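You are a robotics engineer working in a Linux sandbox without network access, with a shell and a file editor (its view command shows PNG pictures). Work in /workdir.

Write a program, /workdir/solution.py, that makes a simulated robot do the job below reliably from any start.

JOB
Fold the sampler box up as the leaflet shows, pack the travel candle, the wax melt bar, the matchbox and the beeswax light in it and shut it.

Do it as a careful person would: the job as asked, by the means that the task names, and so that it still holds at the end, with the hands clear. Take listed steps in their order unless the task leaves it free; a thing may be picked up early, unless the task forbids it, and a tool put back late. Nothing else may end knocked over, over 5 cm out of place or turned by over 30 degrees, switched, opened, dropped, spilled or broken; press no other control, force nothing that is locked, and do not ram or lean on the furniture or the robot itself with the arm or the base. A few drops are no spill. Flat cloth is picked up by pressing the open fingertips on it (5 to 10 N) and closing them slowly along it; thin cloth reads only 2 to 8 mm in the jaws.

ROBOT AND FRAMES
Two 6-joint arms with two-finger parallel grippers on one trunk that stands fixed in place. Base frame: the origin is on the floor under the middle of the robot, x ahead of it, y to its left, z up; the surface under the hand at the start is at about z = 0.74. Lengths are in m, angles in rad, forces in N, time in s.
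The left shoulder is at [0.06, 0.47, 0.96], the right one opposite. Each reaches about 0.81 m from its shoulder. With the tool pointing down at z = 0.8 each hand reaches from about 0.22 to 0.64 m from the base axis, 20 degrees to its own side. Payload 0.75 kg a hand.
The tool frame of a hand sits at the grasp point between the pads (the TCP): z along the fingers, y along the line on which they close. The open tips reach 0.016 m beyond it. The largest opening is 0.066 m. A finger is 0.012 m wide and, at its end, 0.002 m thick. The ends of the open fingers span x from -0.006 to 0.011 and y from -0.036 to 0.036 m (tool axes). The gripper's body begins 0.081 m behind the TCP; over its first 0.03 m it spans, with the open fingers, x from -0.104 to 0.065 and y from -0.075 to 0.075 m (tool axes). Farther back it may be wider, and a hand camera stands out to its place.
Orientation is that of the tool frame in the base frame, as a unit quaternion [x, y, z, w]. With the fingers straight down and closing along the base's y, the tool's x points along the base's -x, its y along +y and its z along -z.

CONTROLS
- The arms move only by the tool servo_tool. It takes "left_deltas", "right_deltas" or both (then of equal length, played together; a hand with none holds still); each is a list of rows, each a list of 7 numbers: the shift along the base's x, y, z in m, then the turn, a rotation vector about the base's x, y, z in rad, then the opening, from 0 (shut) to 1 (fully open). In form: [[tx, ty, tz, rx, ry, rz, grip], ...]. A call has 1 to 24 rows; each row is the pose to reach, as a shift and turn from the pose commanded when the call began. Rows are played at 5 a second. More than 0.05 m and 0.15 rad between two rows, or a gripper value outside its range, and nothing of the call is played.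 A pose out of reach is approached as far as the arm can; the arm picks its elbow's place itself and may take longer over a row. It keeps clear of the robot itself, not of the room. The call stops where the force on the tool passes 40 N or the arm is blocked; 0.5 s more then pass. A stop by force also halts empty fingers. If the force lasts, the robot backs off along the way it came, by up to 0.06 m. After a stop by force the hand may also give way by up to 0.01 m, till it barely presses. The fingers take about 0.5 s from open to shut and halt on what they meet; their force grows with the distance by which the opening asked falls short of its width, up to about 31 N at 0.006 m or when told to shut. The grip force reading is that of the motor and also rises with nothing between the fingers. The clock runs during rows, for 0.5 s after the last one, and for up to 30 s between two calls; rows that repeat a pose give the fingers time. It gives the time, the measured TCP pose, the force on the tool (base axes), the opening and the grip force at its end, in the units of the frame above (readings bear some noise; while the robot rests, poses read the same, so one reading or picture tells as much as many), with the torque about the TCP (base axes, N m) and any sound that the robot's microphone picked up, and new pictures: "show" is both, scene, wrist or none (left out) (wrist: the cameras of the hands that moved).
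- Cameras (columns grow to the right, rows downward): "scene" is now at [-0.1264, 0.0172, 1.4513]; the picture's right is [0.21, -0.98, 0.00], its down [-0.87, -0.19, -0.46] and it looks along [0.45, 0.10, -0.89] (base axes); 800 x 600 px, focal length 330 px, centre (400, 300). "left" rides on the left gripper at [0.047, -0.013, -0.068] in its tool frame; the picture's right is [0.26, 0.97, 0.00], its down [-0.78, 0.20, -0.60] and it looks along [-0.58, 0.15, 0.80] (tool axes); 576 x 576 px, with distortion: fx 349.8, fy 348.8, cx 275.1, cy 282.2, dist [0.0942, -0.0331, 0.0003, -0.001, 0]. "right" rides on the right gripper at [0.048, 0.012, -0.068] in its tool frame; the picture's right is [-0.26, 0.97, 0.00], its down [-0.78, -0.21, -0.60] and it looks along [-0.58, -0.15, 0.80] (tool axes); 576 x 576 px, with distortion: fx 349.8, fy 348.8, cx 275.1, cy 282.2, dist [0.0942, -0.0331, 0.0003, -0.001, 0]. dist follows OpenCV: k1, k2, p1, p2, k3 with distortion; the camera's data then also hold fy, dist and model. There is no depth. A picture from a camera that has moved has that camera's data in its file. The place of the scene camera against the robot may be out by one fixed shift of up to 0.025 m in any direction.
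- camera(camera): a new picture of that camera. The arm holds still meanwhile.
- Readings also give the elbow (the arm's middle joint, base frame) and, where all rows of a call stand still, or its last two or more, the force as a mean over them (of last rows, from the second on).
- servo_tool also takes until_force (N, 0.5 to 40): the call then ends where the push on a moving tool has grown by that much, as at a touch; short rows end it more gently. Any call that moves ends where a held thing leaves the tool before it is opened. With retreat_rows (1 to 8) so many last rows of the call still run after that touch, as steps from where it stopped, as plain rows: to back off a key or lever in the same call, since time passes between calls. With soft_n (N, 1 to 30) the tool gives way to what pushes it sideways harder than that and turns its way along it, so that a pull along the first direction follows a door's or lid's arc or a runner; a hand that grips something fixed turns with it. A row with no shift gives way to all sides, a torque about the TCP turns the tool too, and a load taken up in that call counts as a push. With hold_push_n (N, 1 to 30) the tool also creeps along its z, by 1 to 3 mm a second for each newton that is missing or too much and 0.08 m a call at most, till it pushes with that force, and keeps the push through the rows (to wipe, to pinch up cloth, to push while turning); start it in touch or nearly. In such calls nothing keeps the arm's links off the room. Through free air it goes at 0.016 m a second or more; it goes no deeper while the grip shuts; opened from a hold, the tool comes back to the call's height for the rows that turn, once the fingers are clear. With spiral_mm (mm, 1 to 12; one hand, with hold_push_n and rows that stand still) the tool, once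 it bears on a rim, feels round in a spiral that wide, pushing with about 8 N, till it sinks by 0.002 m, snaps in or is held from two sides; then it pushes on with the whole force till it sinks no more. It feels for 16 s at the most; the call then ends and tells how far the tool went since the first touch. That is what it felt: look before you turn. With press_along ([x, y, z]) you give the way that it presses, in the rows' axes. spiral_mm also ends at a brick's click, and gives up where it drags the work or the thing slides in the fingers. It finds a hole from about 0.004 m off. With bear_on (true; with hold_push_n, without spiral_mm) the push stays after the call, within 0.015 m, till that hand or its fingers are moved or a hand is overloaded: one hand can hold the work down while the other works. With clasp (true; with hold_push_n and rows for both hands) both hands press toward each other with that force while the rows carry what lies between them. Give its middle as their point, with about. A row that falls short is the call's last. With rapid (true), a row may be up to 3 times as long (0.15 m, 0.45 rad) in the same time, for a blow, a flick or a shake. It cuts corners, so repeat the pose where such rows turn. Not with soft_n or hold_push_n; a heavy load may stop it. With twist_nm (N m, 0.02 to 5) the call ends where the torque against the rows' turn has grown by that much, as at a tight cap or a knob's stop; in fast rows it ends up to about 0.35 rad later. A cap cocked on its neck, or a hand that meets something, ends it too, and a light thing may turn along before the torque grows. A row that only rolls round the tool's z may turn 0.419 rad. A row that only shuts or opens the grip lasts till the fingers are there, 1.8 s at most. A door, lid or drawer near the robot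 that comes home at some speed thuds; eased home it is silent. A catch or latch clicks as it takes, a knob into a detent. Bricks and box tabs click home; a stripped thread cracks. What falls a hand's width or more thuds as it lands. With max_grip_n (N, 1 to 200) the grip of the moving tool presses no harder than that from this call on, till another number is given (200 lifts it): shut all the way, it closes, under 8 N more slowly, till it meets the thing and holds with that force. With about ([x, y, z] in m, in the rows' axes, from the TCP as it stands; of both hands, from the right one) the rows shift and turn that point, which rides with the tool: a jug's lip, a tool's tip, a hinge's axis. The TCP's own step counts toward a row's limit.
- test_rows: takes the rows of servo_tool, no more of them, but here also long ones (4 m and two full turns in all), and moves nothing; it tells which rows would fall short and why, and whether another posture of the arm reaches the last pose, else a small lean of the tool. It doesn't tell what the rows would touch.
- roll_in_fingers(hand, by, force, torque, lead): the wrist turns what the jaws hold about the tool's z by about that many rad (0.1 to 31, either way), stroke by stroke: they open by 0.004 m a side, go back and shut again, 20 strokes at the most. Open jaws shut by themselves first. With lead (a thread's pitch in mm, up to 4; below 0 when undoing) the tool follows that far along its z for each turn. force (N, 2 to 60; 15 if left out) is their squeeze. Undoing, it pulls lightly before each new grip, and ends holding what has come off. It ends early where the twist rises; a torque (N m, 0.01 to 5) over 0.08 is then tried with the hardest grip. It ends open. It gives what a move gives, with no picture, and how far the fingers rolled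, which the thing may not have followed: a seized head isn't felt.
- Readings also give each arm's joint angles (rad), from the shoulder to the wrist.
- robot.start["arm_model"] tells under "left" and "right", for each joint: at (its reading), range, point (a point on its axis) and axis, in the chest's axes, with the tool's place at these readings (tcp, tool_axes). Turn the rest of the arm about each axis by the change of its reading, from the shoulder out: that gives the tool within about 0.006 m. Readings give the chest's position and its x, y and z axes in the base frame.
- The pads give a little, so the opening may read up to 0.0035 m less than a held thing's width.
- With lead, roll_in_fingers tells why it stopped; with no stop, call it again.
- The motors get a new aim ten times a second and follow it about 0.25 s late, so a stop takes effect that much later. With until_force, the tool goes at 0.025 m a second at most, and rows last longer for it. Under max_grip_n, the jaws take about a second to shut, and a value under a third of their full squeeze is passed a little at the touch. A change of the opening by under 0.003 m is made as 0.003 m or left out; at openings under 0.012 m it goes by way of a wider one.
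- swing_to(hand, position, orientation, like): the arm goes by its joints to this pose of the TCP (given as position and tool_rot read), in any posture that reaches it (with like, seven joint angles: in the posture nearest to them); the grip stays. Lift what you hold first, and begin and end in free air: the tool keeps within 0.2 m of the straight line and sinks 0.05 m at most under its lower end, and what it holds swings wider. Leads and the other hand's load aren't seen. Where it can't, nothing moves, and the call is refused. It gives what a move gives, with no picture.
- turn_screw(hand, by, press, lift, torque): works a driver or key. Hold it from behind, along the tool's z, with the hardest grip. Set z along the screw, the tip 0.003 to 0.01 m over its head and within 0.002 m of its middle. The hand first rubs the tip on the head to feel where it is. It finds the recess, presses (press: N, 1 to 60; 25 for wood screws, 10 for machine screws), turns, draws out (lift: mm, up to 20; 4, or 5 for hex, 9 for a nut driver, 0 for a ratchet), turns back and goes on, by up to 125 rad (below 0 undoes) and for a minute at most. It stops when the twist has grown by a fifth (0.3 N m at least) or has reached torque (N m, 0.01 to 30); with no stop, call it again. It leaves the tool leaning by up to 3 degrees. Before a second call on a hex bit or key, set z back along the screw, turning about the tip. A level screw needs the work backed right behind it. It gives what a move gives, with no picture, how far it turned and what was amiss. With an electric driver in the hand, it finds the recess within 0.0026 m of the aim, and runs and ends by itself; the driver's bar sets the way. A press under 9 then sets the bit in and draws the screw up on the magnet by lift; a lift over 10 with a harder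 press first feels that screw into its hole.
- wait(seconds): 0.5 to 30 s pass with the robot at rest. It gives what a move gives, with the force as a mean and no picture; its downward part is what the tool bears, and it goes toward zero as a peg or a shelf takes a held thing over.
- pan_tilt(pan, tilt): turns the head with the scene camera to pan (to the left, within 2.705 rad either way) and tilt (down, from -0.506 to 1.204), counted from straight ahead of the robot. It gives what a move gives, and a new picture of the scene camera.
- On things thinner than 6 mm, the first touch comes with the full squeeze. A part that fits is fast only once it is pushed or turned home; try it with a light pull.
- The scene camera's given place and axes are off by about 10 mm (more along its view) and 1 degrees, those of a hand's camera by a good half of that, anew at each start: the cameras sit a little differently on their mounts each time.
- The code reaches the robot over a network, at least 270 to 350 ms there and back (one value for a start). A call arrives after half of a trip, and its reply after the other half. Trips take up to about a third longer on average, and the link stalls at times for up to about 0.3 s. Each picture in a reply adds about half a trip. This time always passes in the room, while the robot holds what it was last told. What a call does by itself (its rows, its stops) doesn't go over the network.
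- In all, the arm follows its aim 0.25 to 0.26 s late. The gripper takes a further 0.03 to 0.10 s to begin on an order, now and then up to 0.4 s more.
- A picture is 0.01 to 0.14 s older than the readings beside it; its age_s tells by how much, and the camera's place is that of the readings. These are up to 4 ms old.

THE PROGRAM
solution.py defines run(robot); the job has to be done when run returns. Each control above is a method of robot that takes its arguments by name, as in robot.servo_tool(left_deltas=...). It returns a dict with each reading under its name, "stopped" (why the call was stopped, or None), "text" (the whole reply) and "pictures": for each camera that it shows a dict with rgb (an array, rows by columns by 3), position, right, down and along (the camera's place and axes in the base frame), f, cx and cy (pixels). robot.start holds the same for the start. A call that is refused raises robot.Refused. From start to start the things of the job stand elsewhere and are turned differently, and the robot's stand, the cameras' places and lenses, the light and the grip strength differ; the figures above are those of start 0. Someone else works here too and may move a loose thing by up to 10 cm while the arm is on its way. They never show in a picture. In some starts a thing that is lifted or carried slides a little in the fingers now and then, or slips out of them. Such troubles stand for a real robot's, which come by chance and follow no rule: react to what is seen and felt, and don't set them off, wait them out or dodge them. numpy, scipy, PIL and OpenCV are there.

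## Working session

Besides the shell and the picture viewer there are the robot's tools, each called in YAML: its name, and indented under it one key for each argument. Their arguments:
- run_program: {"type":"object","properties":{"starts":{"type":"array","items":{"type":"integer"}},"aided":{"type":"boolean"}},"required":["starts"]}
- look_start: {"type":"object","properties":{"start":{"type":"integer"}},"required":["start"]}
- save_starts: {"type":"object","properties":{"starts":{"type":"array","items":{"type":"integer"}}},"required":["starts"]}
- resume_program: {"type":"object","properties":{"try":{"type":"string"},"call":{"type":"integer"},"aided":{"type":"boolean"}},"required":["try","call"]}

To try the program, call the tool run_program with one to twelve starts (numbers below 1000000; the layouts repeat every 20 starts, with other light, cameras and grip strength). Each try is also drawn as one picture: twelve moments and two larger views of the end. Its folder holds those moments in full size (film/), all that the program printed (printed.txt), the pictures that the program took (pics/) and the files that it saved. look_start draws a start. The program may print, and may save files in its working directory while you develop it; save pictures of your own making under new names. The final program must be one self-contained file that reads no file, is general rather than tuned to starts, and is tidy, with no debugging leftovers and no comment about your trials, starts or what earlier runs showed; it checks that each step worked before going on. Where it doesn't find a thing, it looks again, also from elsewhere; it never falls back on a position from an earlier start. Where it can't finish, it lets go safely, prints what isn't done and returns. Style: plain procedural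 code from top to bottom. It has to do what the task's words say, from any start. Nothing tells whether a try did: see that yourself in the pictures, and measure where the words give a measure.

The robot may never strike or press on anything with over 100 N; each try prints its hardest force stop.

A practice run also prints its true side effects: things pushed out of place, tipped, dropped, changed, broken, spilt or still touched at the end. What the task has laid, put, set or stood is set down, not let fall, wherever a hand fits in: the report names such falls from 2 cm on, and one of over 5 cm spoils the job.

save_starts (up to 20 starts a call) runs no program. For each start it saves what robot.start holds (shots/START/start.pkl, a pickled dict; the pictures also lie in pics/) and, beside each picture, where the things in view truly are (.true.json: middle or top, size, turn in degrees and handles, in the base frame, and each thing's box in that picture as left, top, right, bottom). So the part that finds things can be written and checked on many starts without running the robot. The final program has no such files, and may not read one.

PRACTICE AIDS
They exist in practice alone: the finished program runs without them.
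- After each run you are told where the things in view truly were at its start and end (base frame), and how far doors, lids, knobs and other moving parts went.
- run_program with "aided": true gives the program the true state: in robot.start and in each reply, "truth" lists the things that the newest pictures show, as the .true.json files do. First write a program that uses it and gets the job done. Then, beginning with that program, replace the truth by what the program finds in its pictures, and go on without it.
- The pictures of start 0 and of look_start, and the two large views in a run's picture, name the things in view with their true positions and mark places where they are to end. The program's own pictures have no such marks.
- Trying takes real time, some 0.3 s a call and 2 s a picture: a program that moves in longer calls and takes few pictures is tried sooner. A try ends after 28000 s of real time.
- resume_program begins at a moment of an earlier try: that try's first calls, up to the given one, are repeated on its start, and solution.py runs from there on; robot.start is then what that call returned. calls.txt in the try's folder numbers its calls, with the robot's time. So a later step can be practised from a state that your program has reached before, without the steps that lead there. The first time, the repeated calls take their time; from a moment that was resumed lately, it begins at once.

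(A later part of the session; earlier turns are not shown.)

View /workdir/pics/m.png

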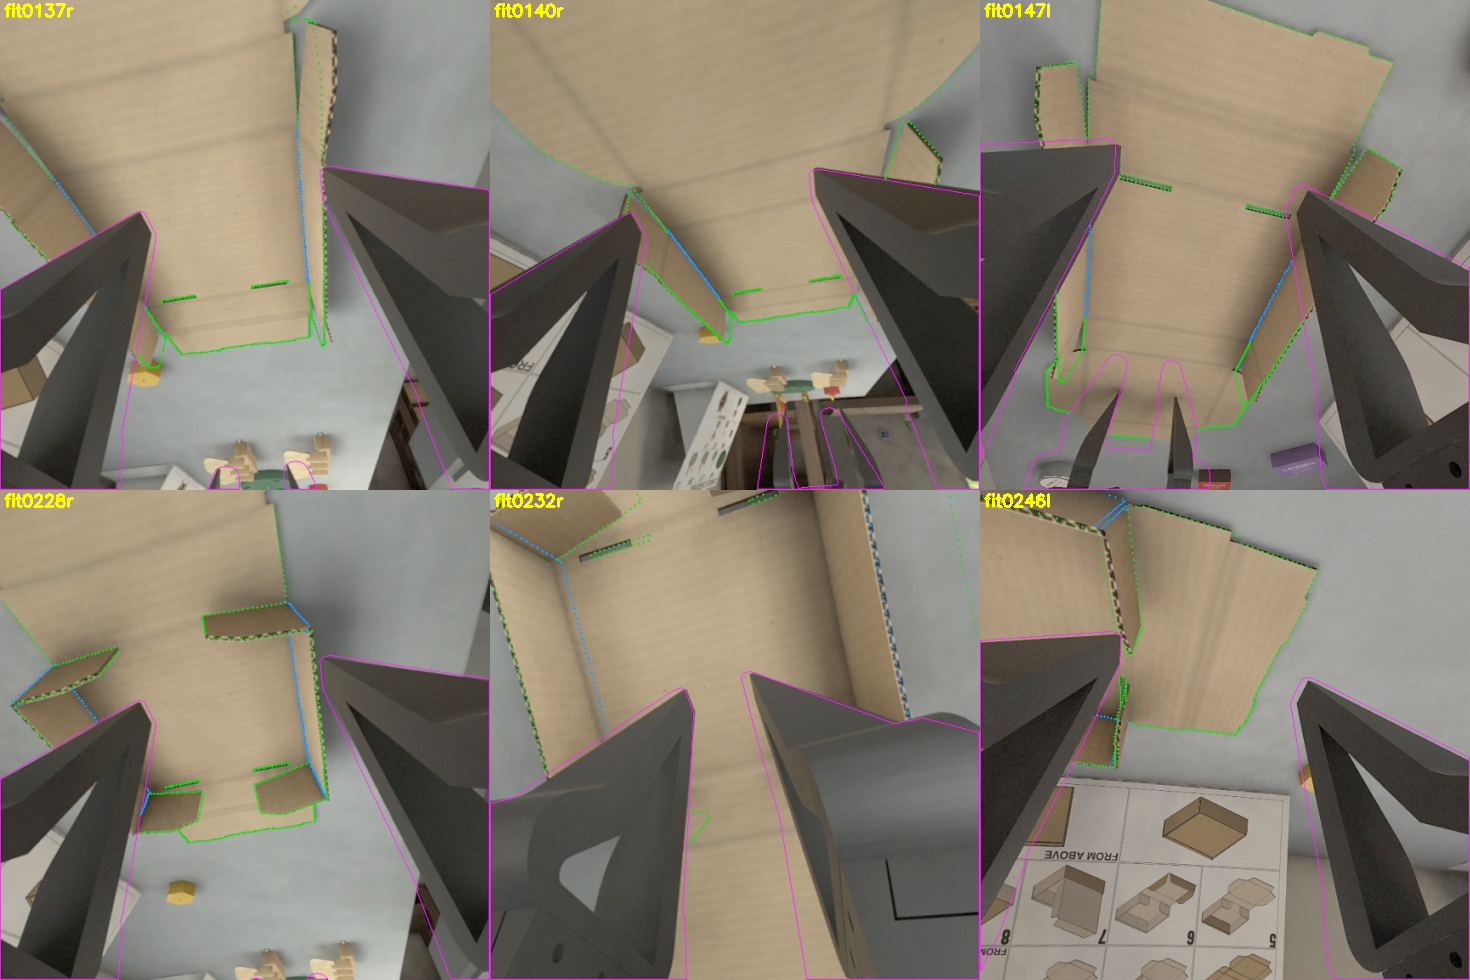

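```bash
cd /workdir; ls; ls runs | tail -12; wc -l dev/main.py; sed -n 1,420p dev/main.py
```

```text
dev
pics
runs
shots
solution.py
start0
088_start0
089_start0
090_start0
091_start0
092_start1
092_start18
092_start4
093_start0
093_start1
093_start18
093_start4
094_start0
1713 dev/main.py
import re
from itertools import product

import numpy as np
import cv2
from scipy.ndimage import map_coordinates
from scipy.optimize import least_squares
from scipy.spatial.transform import Rotation

HANDS = ("left", "right")
TABLE = 0.74
OPENING = 0.0659
DOWN = np.diag([-1.0, 1.0, -1.0])
UP = np.array([0.0, 0.0, 1.0])
JOINTS = [0, 1, 3, 4, 5, 6]
STIFFNESS = np.array([80.0, 220.0, 220.0, 15.0, 80.0, 12.0])
S = {}


class Failed(Exception):
    """A step could not be done."""


# ---------------------------------------------------------------- geometry

def unit(v):
    v = np.asarray(v, float)
    return v / np.linalg.norm(v, axis=-1, keepdims=True)


def mm(*values):
    return np.array(values) / 1000


def rot(vector):
    return cv2.Rodrigues(np.asarray(vector, float))[0]


def rotvec(R):
    return Rotation.from_matrix(R).as_rotvec()


def turn(axis, degrees):
    return rot(unit(axis) * np.radians(degrees))


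def wrap(angle, period=2 * np.pi):
    return (angle + period / 2) % period - period / 2


def bearing(way):
    return np.arctan2(way[1], way[0])


def tool(along, x_hint):
    """Tool orientation with the fingers pointing along a direction."""
    z = unit(along)
    x = unit(np.asarray(x_hint, float) - z * (z @ x_hint))
    return np.c_[x, np.cross(z, x), z]


# ---------------------------------------------------------------- arms

def shoulder(hand):
    return S["arm"][hand]["point"][0]


def forward(hand, q):
    """Tool position and axes, joint points and joint axes for six joint angles."""
    m = S["arm"][hand]
    R, t, points, axes = np.eye(3), np.zeros(3), [], []
    for point, axis, angle in zip(m["point"], m["axis"], q - m["at"]):
        points.append(R @ point + t)
        axes.append(R @ axis)
        step = rot(axis * angle)
        t = t + R @ (point - step @ point)
        R = R @ step
    return R @ m["tcp"] + t, R @ m["axes"], np.array(points), np.array(axes)


def inverse(hand, q, p, R):
    """Joint angles near q for a tool pose, and how far they fall short."""
    low, high = S["arm"][hand]["range"].T
    for _ in range(40):
        p1, R1, points, axes = forward(hand, q)
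        error = np.r_[p - p1, 0.2 * cv2.Rodrigues(R @ R1.T)[0].ravel()]
        if np.linalg.norm(error) < 5e-5:
            break
        jac = np.vstack([np.cross(axes, p1 - points).T, 0.2 * axes.T])
        step = jac.T @ np.linalg.solve(jac @ jac.T + 1e-5 * np.eye(6), error)
        q = np.clip(q + step * min(1.0, 0.25 / (np.abs(step).max() + 1e-12)), low, high)
    return q, np.linalg.norm(error)


def joint_lead(hand, q, side):
    """How far each joint's command has to lead it against friction and sag."""
    p, _, points, axes = forward(hand, q)
    lever = 0.4 * (points[1] + points[2]) + 0.35 * (points[2] + points[4]) + 0.45 * (points[4] + p) - 2.4 * points[1]
    load = 9.81 * axes[1] @ np.cross(UP, lever)
    lead = side * np.array([0.003, 0.0085 + 0.0016 * abs(load), 0.009, 0.0032, 0.0055, 0.0033])
    lead[1] -= 0.0034 * load
    return lead


def joints(hand):
    """Measured joint angles, refined by the finer pose reading."""
    q = np.array(S["reply"][hand + "_joint angles"])[JOINTS]
    R = Rotation.from_quat(S["reply"][hand + "_tool_rot"]).as_matrix()
    return inverse(hand, q, np.array(S["reply"][hand + "_position"]), R)[0]


def true_pose(hand, q):
    p, R = forward(hand, q)[:2]
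    return p + S["shift"][hand], S["twist"][hand] @ R


def pose(hand):
    """Where the tool is."""
    return true_pose(hand, joints(hand))


def goal(hand):
    """Where the tool was last sent."""
    return true_pose(hand, S["goal"][hand])


def solve(hand, q, p, R):
    return inverse(hand, q, p - S["shift"][hand], S["twist"][hand].T @ R)


def pushing(hand, where, force, torque=np.zeros(3)):
    """Where to send the tool so that, held up at a pose, its fingertips push with a force and a torque."""
    q = solve(hand, S["goal"][hand], *where[:2])[0]
    p, R, points, axes = forward(hand, q)
    return true_pose(hand, q + (np.cross(axes, p + 0.016 * R[:, 2] - points) @ force + axes @ torque) / STIFFNESS) + where[2:]


def call(name, **arguments):
    S["reply"] = {**S["reply"], **getattr(S["robot"], name)(**arguments)}
    S["clicks"] += S["reply"]["text"].count("click")
    return S["reply"]


def begin(robot):
    start = robot.start
    S.update(robot=robot, reply=start, clicks=0, arm={}, shift={}, twist={}, goal={}, command={}, side={}, grip={},
             mount={}, given={}, holding={}, load=None, table={}, scene=np.zeros(6), items={}, angles={}, box=np.zeros(3))
    chest = np.array(start["chest position"])
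    for hand in HANDS:
        m = start["arm_model"][hand]
        S["arm"][hand] = dict(point=np.array(m["point"])[JOINTS] + chest, axis=unit(np.array(m["axis"])[JOINTS]),
                              at=np.array(m["at"])[JOINTS], range=np.array(m["range"])[JOINTS] + [0.04, -0.04],
                              tcp=np.array(m["tcp"]) + chest, axes=Rotation.from_matrix(np.array(m["tool_axes"]).T).as_matrix())
        S["shift"][hand], S["twist"][hand] = np.zeros(3), np.eye(3)
        S["grip"][hand] = min(1.0, start[hand + "_width"] / OPENING)
        anchor(hand, np.zeros(6))
        picture, (p, R) = start["pictures"][hand], pose(hand)
        S["given"][hand] = ((picture["position"] - p) @ R, R.T @ camera_axes(picture))


def camera_axes(picture):
    return Rotation.from_matrix(np.c_[picture["right"], picture["down"], picture["along"]]).as_matrix()


def anchor(hand, side):
    """Take the measured posture as the one that the present command stands for."""
    S["side"][hand] = side
    S["goal"][hand] = q = joints(hand)
    S["command"][hand] = q + joint_lead(hand, q, side)


def between(a, b, step=0.03):
    """Poses on the straight way from a to b, without a."""
    shift, vector = b[0] - a[0], rotvec(b[1] @ a[1].T)
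    n = int(max(np.linalg.norm(shift) / step, np.linalg.norm(vector) / min(0.12, 8 * step))) + 1
    return [(a[0] + shift * k / n, rot(vector * k / n) @ a[1]) for k in range(1, n + 1)]


def plan(hand, path):
    """Joint commands for a path, each joint led by its friction in the way that it is about to go."""
    q = held = S["goal"][hand]
    side, grip, steps = S["side"][hand], S["grip"][hand], []
    for point in path:
        target, short = solve(hand, q, point[0], point[1])
        if short > 0.002:
            raise Failed(f"the {hand} hand cannot reach {np.round(point[0], 3)}")
        moving = ((np.abs(target - held) > 0.0012) | ((target - held) * side > 0)) & (hand not in S["holding"])
        side, held = np.where(moving, np.sign(target - held), side), np.where(moving, target, held)
        if not steps:
            steps.append((q + joint_lead(hand, q, side), q, side, grip))
        q, grip = target, point[2] if len(point) > 2 else grip
        steps.append((q + joint_lead(hand, q, side), q, side, grip))
    return steps


def bridge(last, aims):
    """Rows, short enough for the controls, that lead from one set of joint commands to the next."""
    n = 1
    for hand, aim in aims.items():
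        (p0, R0), (p1, R1) = forward(hand, last[hand][0])[:2], forward(hand, aim[0])[:2]
        n = max(n, 1 + int(max(np.linalg.norm(p1 - p0) / 0.046, np.linalg.norm(rotvec(R1 @ R0.T)) / 0.138,
                               np.abs(aim[0] - last[hand][0]).max() / 0.25)))
    return [{hand: (*[a + (b - a) * k for a, b in zip(last[hand][:2], aim)], *aim[2:]) for hand, aim in aims.items()}
            for k in np.arange(1, n + 1) / n]


def schedule(paths):
    """Rows in which the hands pass the points of their paths together."""
    plans = {hand: plan(hand, path) for hand, path in paths.items()}
    last, rows = {hand: (S["command"][hand], S["goal"][hand]) for hand in plans}, []
    for index in range(max(len(steps) for steps in plans.values())):
        aims = {hand: steps[min(index, len(steps) - 1)] for hand, steps in plans.items()}
        rows, last = rows + bridge(last, aims), aims
    return rows


def drive(paths, touch=False, **options):
    """Play a path for one hand or both; with touch the arms may be left pressing on something.

    Card that slides from between the fingers does not end a path with touch; any other stop is a failure."""
    rows = schedule(paths)
    while rows:
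        part, arguments = rows[:24], dict(options)
        for hand in paths:
            p0, R0 = forward(hand, S["command"][hand])[:2]
            deltas = arguments[hand + "_deltas"] = []
            for row in part:
                S["command"][hand], S["goal"][hand], S["side"][hand], S["grip"][hand] = row[hand]
                p, R = forward(hand, S["command"][hand])[:2]
                deltas.append([float(v) for v in (*(p - p0), *rotvec(R @ R0.T), S["grip"][hand])])
        stopped = call("servo_tool", **arguments)["stopped"]
        if not stopped:
            rows = rows[24:]
            continue
        for hand in HANDS:
            anchor(hand, np.zeros(6))
        row = re.search(r"row (\d+).*held thing", stopped)
        if not (touch and row):
            raise Failed(f"the move was stopped: {stopped}")
        rows = rows[min(int(row[1]), len(part)) - 1:]
        rows = bridge({hand: (S["command"][hand], S["goal"][hand]) for hand in paths}, rows[0]) + rows[1:]
    if not touch:
        for hand in paths:
            anchor(hand, S["side"][hand])


def settle(hand, where, within=0.001):
    """Move through free air and correct what the arm missed."""
    for _ in range(4):
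        drive({hand: between(goal(hand), where)})
        if np.linalg.norm(pose(hand)[0] - where[0]) < within:
            break


def shut_fingers(hand, force):
    drive({hand: [goal(hand) + (0,)] * 5}, touch=True, max_grip_n=force)


# ---------------------------------------------------------------- cameras

def project(view, points):
    """Pixels of points, for a view with its position p and axes R."""
    local = (np.asarray(points, float) - view["p"]) @ view["R"]
    depth = np.maximum(local[..., 2], 1e-3)
    x, y = local[..., 0] / depth, local[..., 1] / depth
    k1, k2, p1, p2, k3 = view["dist"]
    r2 = np.minimum(x * x + y * y, 1.8)
    gain = 1 + r2 * (k1 + r2 * (k2 + r2 * k3))
    x, y = x * gain + 2 * p1 * x * y + p2 * (r2 + 2 * x * x), y * gain + p1 * (r2 + 2 * y * y) + 2 * p2 * x * y
    return np.stack([x, y], -1) * view["focal"] + view["centre"]


def make_view(picture):
    rgb = cv2.GaussianBlur(picture["rgb"].astype(np.float32), (0, 0), 0.7)
    return dict(rgb=picture["rgb"], light=np.log(rgb.mean(2) + 12), grey=rgb.mean(2),
                p=np.array(picture["position"], float), R=camera_axes(picture),
                focal=np.array([picture["f"], picture.get("fy", picture["f"])]), centre=np.array([picture["cx"], picture["cy"]]),
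                dist=np.array(picture.get("dist", np.zeros(5)), float))


def sample(image, pixels, outside=0.0):
    return map_coordinates(image, [pixels[..., 1], pixels[..., 0]], order=1, cval=outside)


def normals(view, points, along, outward):
    """Pixels of edge points and the edges' outward normals in the picture."""
    pixels = project(view, points)
    tangent = project(view, points + 5e-4 * along) - pixels
    normal = unit(np.c_[tangent[:, 1], -tangent[:, 0]] + 1e-9)
    away = project(view, points + 5e-4 * outward) - pixels
    return pixels, normal * np.where((normal * away).sum(1) < 0, -1.0, 1.0)[:, None]


def peak(score, offsets, reach):
    """Offset and height of each row's best peak, nearer ones preferred."""
    rows = np.arange(len(score))
    best = np.clip((score * np.exp(-(offsets / (1.3 * reach)) ** 2)).argmax(1), 2, len(offsets) - 3)
    height = score[rows, best]
    weight = np.stack([np.maximum(score[rows, best + k] - 0.5 * height, 0) for k in range(-2, 3)], 1) + 1e-9
    return offsets[best] + 0.5 * (weight @ np.arange(-2, 3)) / weight.sum(1), height


def finger_outline(width):
    """Points, directions and outward hints along the silhouette of both fingertips, in tool axes."""
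    rows = []
    for sign in (1, -1):
        y = width * 500
        for a, b, n in (([7.9, y + 2.1, 16], [13.2, y + 11.95, -9], 14), ([7.9, y, 16], [-2, y, 16], 7),
                        ([-2, y, 16], [-10.3, y + 2.1, -9], 14)):
            a, b = np.array(a) * [1, sign, 1], np.array(b) * [1, sign, 1]
            for point in np.linspace(a, b, n + 2)[1:-1]:
                rows.append(np.r_[point / 1000, unit(b - a), unit(point - [3, sign * (y + 3), 4])])
    rows = np.array(rows)
    return rows[:, :3], rows[:, 3:6], rows[:, 6:]


def fit_mount(view, width):
    """The camera's place on the hand, from the fingertips in its picture (view in tool axes)."""
    points, along, outward = finger_outline(width)

    def moved(x):
        return dict(view, p=view["p"] + x[3:], R=rot(x[:3]) @ view["R"])

    def contrast(pixels, normal, gap):
        inner, outer = sample(view["light"], pixels - gap * normal), sample(view["light"], pixels + gap * normal)
        return np.clip(outer - inner, -0.2, 0.6) * (inner < np.log(110))

    grid = np.stack(np.meshgrid(*[np.arange(-0.018, 0.0181, 0.0012)] * 3), -1).reshape(-1, 3)
    pixels, normal = normals(view, points, along, outward)
    votes = contrast(project(view, points[None, ::2] - grid[:, None]), normal[::2], 4).sum(1)
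    x = np.r_[0, 0, 0, grid[votes.argmax()]]
    for reach in (6, 4, 3, 2):
        pixels, normal = normals(moved(x), points, along, outward)
        offsets = np.arange(-reach - 1, reach + 1.1, 0.5)
        line = pixels[:, None] + normal[:, None] * offsets[:, None]
        offset, height = peak(sample(view["grey"], line + normal[:, None]) - sample(view["grey"], line - normal[:, None]), offsets, reach)
        found, good = pixels + normal * offset[:, None], height > 8
        result = least_squares(lambda x: np.r_[((project(moved(x), points) - found) * normal).sum(1)[good], x[:3] / 0.015],
                               x, loss="soft_l1", f_scale=0.5, x_scale=0.01)
        x = result.x
    agree = (np.abs(result.fun[:-3]) < 0.7).sum() / len(points)
    return (moved(x)["p"], moved(x)["R"]), agree


def block(near, far):
    """Points along the edges of a block between two rectangles, each given as x from, x to, y from, y to and z in mm."""
    ends = [[(x0, y0, z), (x1, y0, z), (x1, y1, z), (x0, y1, z)] for x0, x1, y0, y1, z in (near, far)]
    return np.linspace(*np.array(ends) / 1000, 10).reshape(-1, 3)


FINGER = [block((-2, 7.9, 0, 2.1, 16), (-26, 22, 5, 28, -50)), block((-24, 24, 4, 25, -44), (-30, 30, 4, 25, -56)),
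          block((-30, 30, 4, 25, -56), (-22, 22, 3, 24, -81))]
PALM = [block((-26, 26, -76, 76, -81), (-26, 26, -76, 76, -108)), block((-48, 28, -28, 28, -92), (-48, 28, -28, 28, -200)),
        block((26, 65, -24, 24, -76), (26, 65, -24, 24, -102)), block((-130, -48, -22, 22, -100), (-130, -48, -22, 22, -148))]


def arm_parts(hand, fingers_only=False):
    """Convex pieces that cover an arm, as points in the base frame."""
    q, half = joints(hand), S["reply"][hand + "_width"] / 2
    p, R = true_pose(hand, q)
    parts = [(points + [0, half, 0]) * [1, s, 1] for points in FINGER for s in (1, -1)]
    parts = [p + points @ R.T for points in parts + ([] if fingers_only else PALM)]
    shoulder, elbow, wrist = forward(hand, q)[2][[1, 2, 4]]
    cube = block((-40, 40, -40, 40, -40), (-40, 40, -40, 40, 40))
    return parts + ([] if fingers_only else [np.vstack([cube + a, cube + b]) for a, b in ((shoulder, elbow), (elbow, wrist))])


def flatten(view, image, centre, half, step):
    """A picture as seen from above on the table's plane: rows go along x and columns along y."""
    ticks = np.arange(-half, half + 1) * step
    points = np.stack(np.meshgrid(centre[0] + ticks, centre[1] + ticks, [TABLE], indexing="ij"), -1)[:, :, 0]
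    ahead = (points - view["p"]) @ view["R"][:, 2] > 0.6 * np.linalg.norm(points - view["p"], axis=-1)
    pixels = np.where(ahead[..., None], project(view, points), -9).astype(np.float32)
    return cv2.remap(image.astype(np.float32), pixels, None, cv2.INTER_LINEAR)


def mark_arms(view, camera):
    """Note where the robot covers the picture."""
    mask = np.zeros(view["grey"].shape, np.uint8)
    for hand in HANDS:
        for points in arm_parts(hand, hand == camera):
            depth = (points - view["p"]) @ view["R"][:, 2]
            if (depth > 0.006).sum() > 2:
                outline = cv2.convexHull(np.clip(project(view, points[depth > 0.006]), -9000, 9000).astype(np.int32))
                cv2.fillConvexPoly(mask, outline, 1)
                margin = 4 if hand == camera else 3 + 0.008 * view["focal"][0] / max(depth.mean(), 0.08)
                cv2.polylines(mask, [outline], True, 1, int(2 * margin))
    view["arm"] = mask.astype(np.float32)


def add_tones(view, camera):
    """Note how much redder and bluer than the table each pixel is, and how much brighter than its surroundings."""
    level = np.log(cv2.GaussianBlur(view["rgb"].astype(np.float32), (0, 0), 0.9) + 8)
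    red, blue, bright = level[..., 0] - level[..., 1], level[..., 2] - level[..., 1], level.mean(2)
    usable = (view["arm"] < 0.5) & (view["grey"] > 45)
    if camera not in S["table"]:
        flat = flatten(view, np.dstack([red, blue, usable]), (0.46, 0), 120, 0.004)[75:165]
        flat = flat[flat[..., 2] > 0.99]
        warmth = flat[:, 0] - flat[:, 1]
        S["table"][camera] = np.median(flat[warmth < np.percentile(warmth, 10) + 0.1, :2], 0)
    small = cv2.resize(np.dstack([bright * usable, usable]), None, fx=0.125, fy=0.125, interpolation=cv2.INTER_AREA)
    small = cv2.GaussianBlur(small, (0, 0), 0.005 * view["focal"][0] / (view["p"][2] - TABLE))
    around = cv2.resize(small[..., 0] / (small[..., 1] + 1e-4), bright.shape[::-1])
    view.update(red=red - S["table"][camera][0], blue=blue - S["table"][camera][1], bright=bright - around)
    view["warm"] = view["red"] - view["blue"]


def likeness(view, name):
    """From 1 where a pixel has the colour of a thing to -1 where it has not, and 0 where the picture cannot tell."""
    red, blue, bright = view["red"], view["blue"], view["bright"]
    margin = {
        "box": np.minimum(red - blue - 0.25, -blue - 0.6 * red - 0.03) / 0.08,
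        "table": np.minimum(0.075 - np.hypot(red, blue), 0.4 * (0.25 - np.abs(bright + 0.05))) / 0.02,
        "wax melt bar": np.minimum(red - 0.07, blue - 0.14) / 0.06,
        "matchbox": np.minimum(red + 0.5 * np.minimum(blue, 0) - 0.3, 0.12 - blue) / 0.08,
        "travel candle": np.minimum(bright - 0.15, 2 * (0.28 - np.abs(red - blue))) / 0.08,
        "beeswax light": (-blue - 0.43 - np.maximum(0, -0.3 * bright)) / 0.06,
    }[name]
    return np.clip(margin, -1, 1) * (view["arm"] < 0.5) * (view["grey"] > 28)
```

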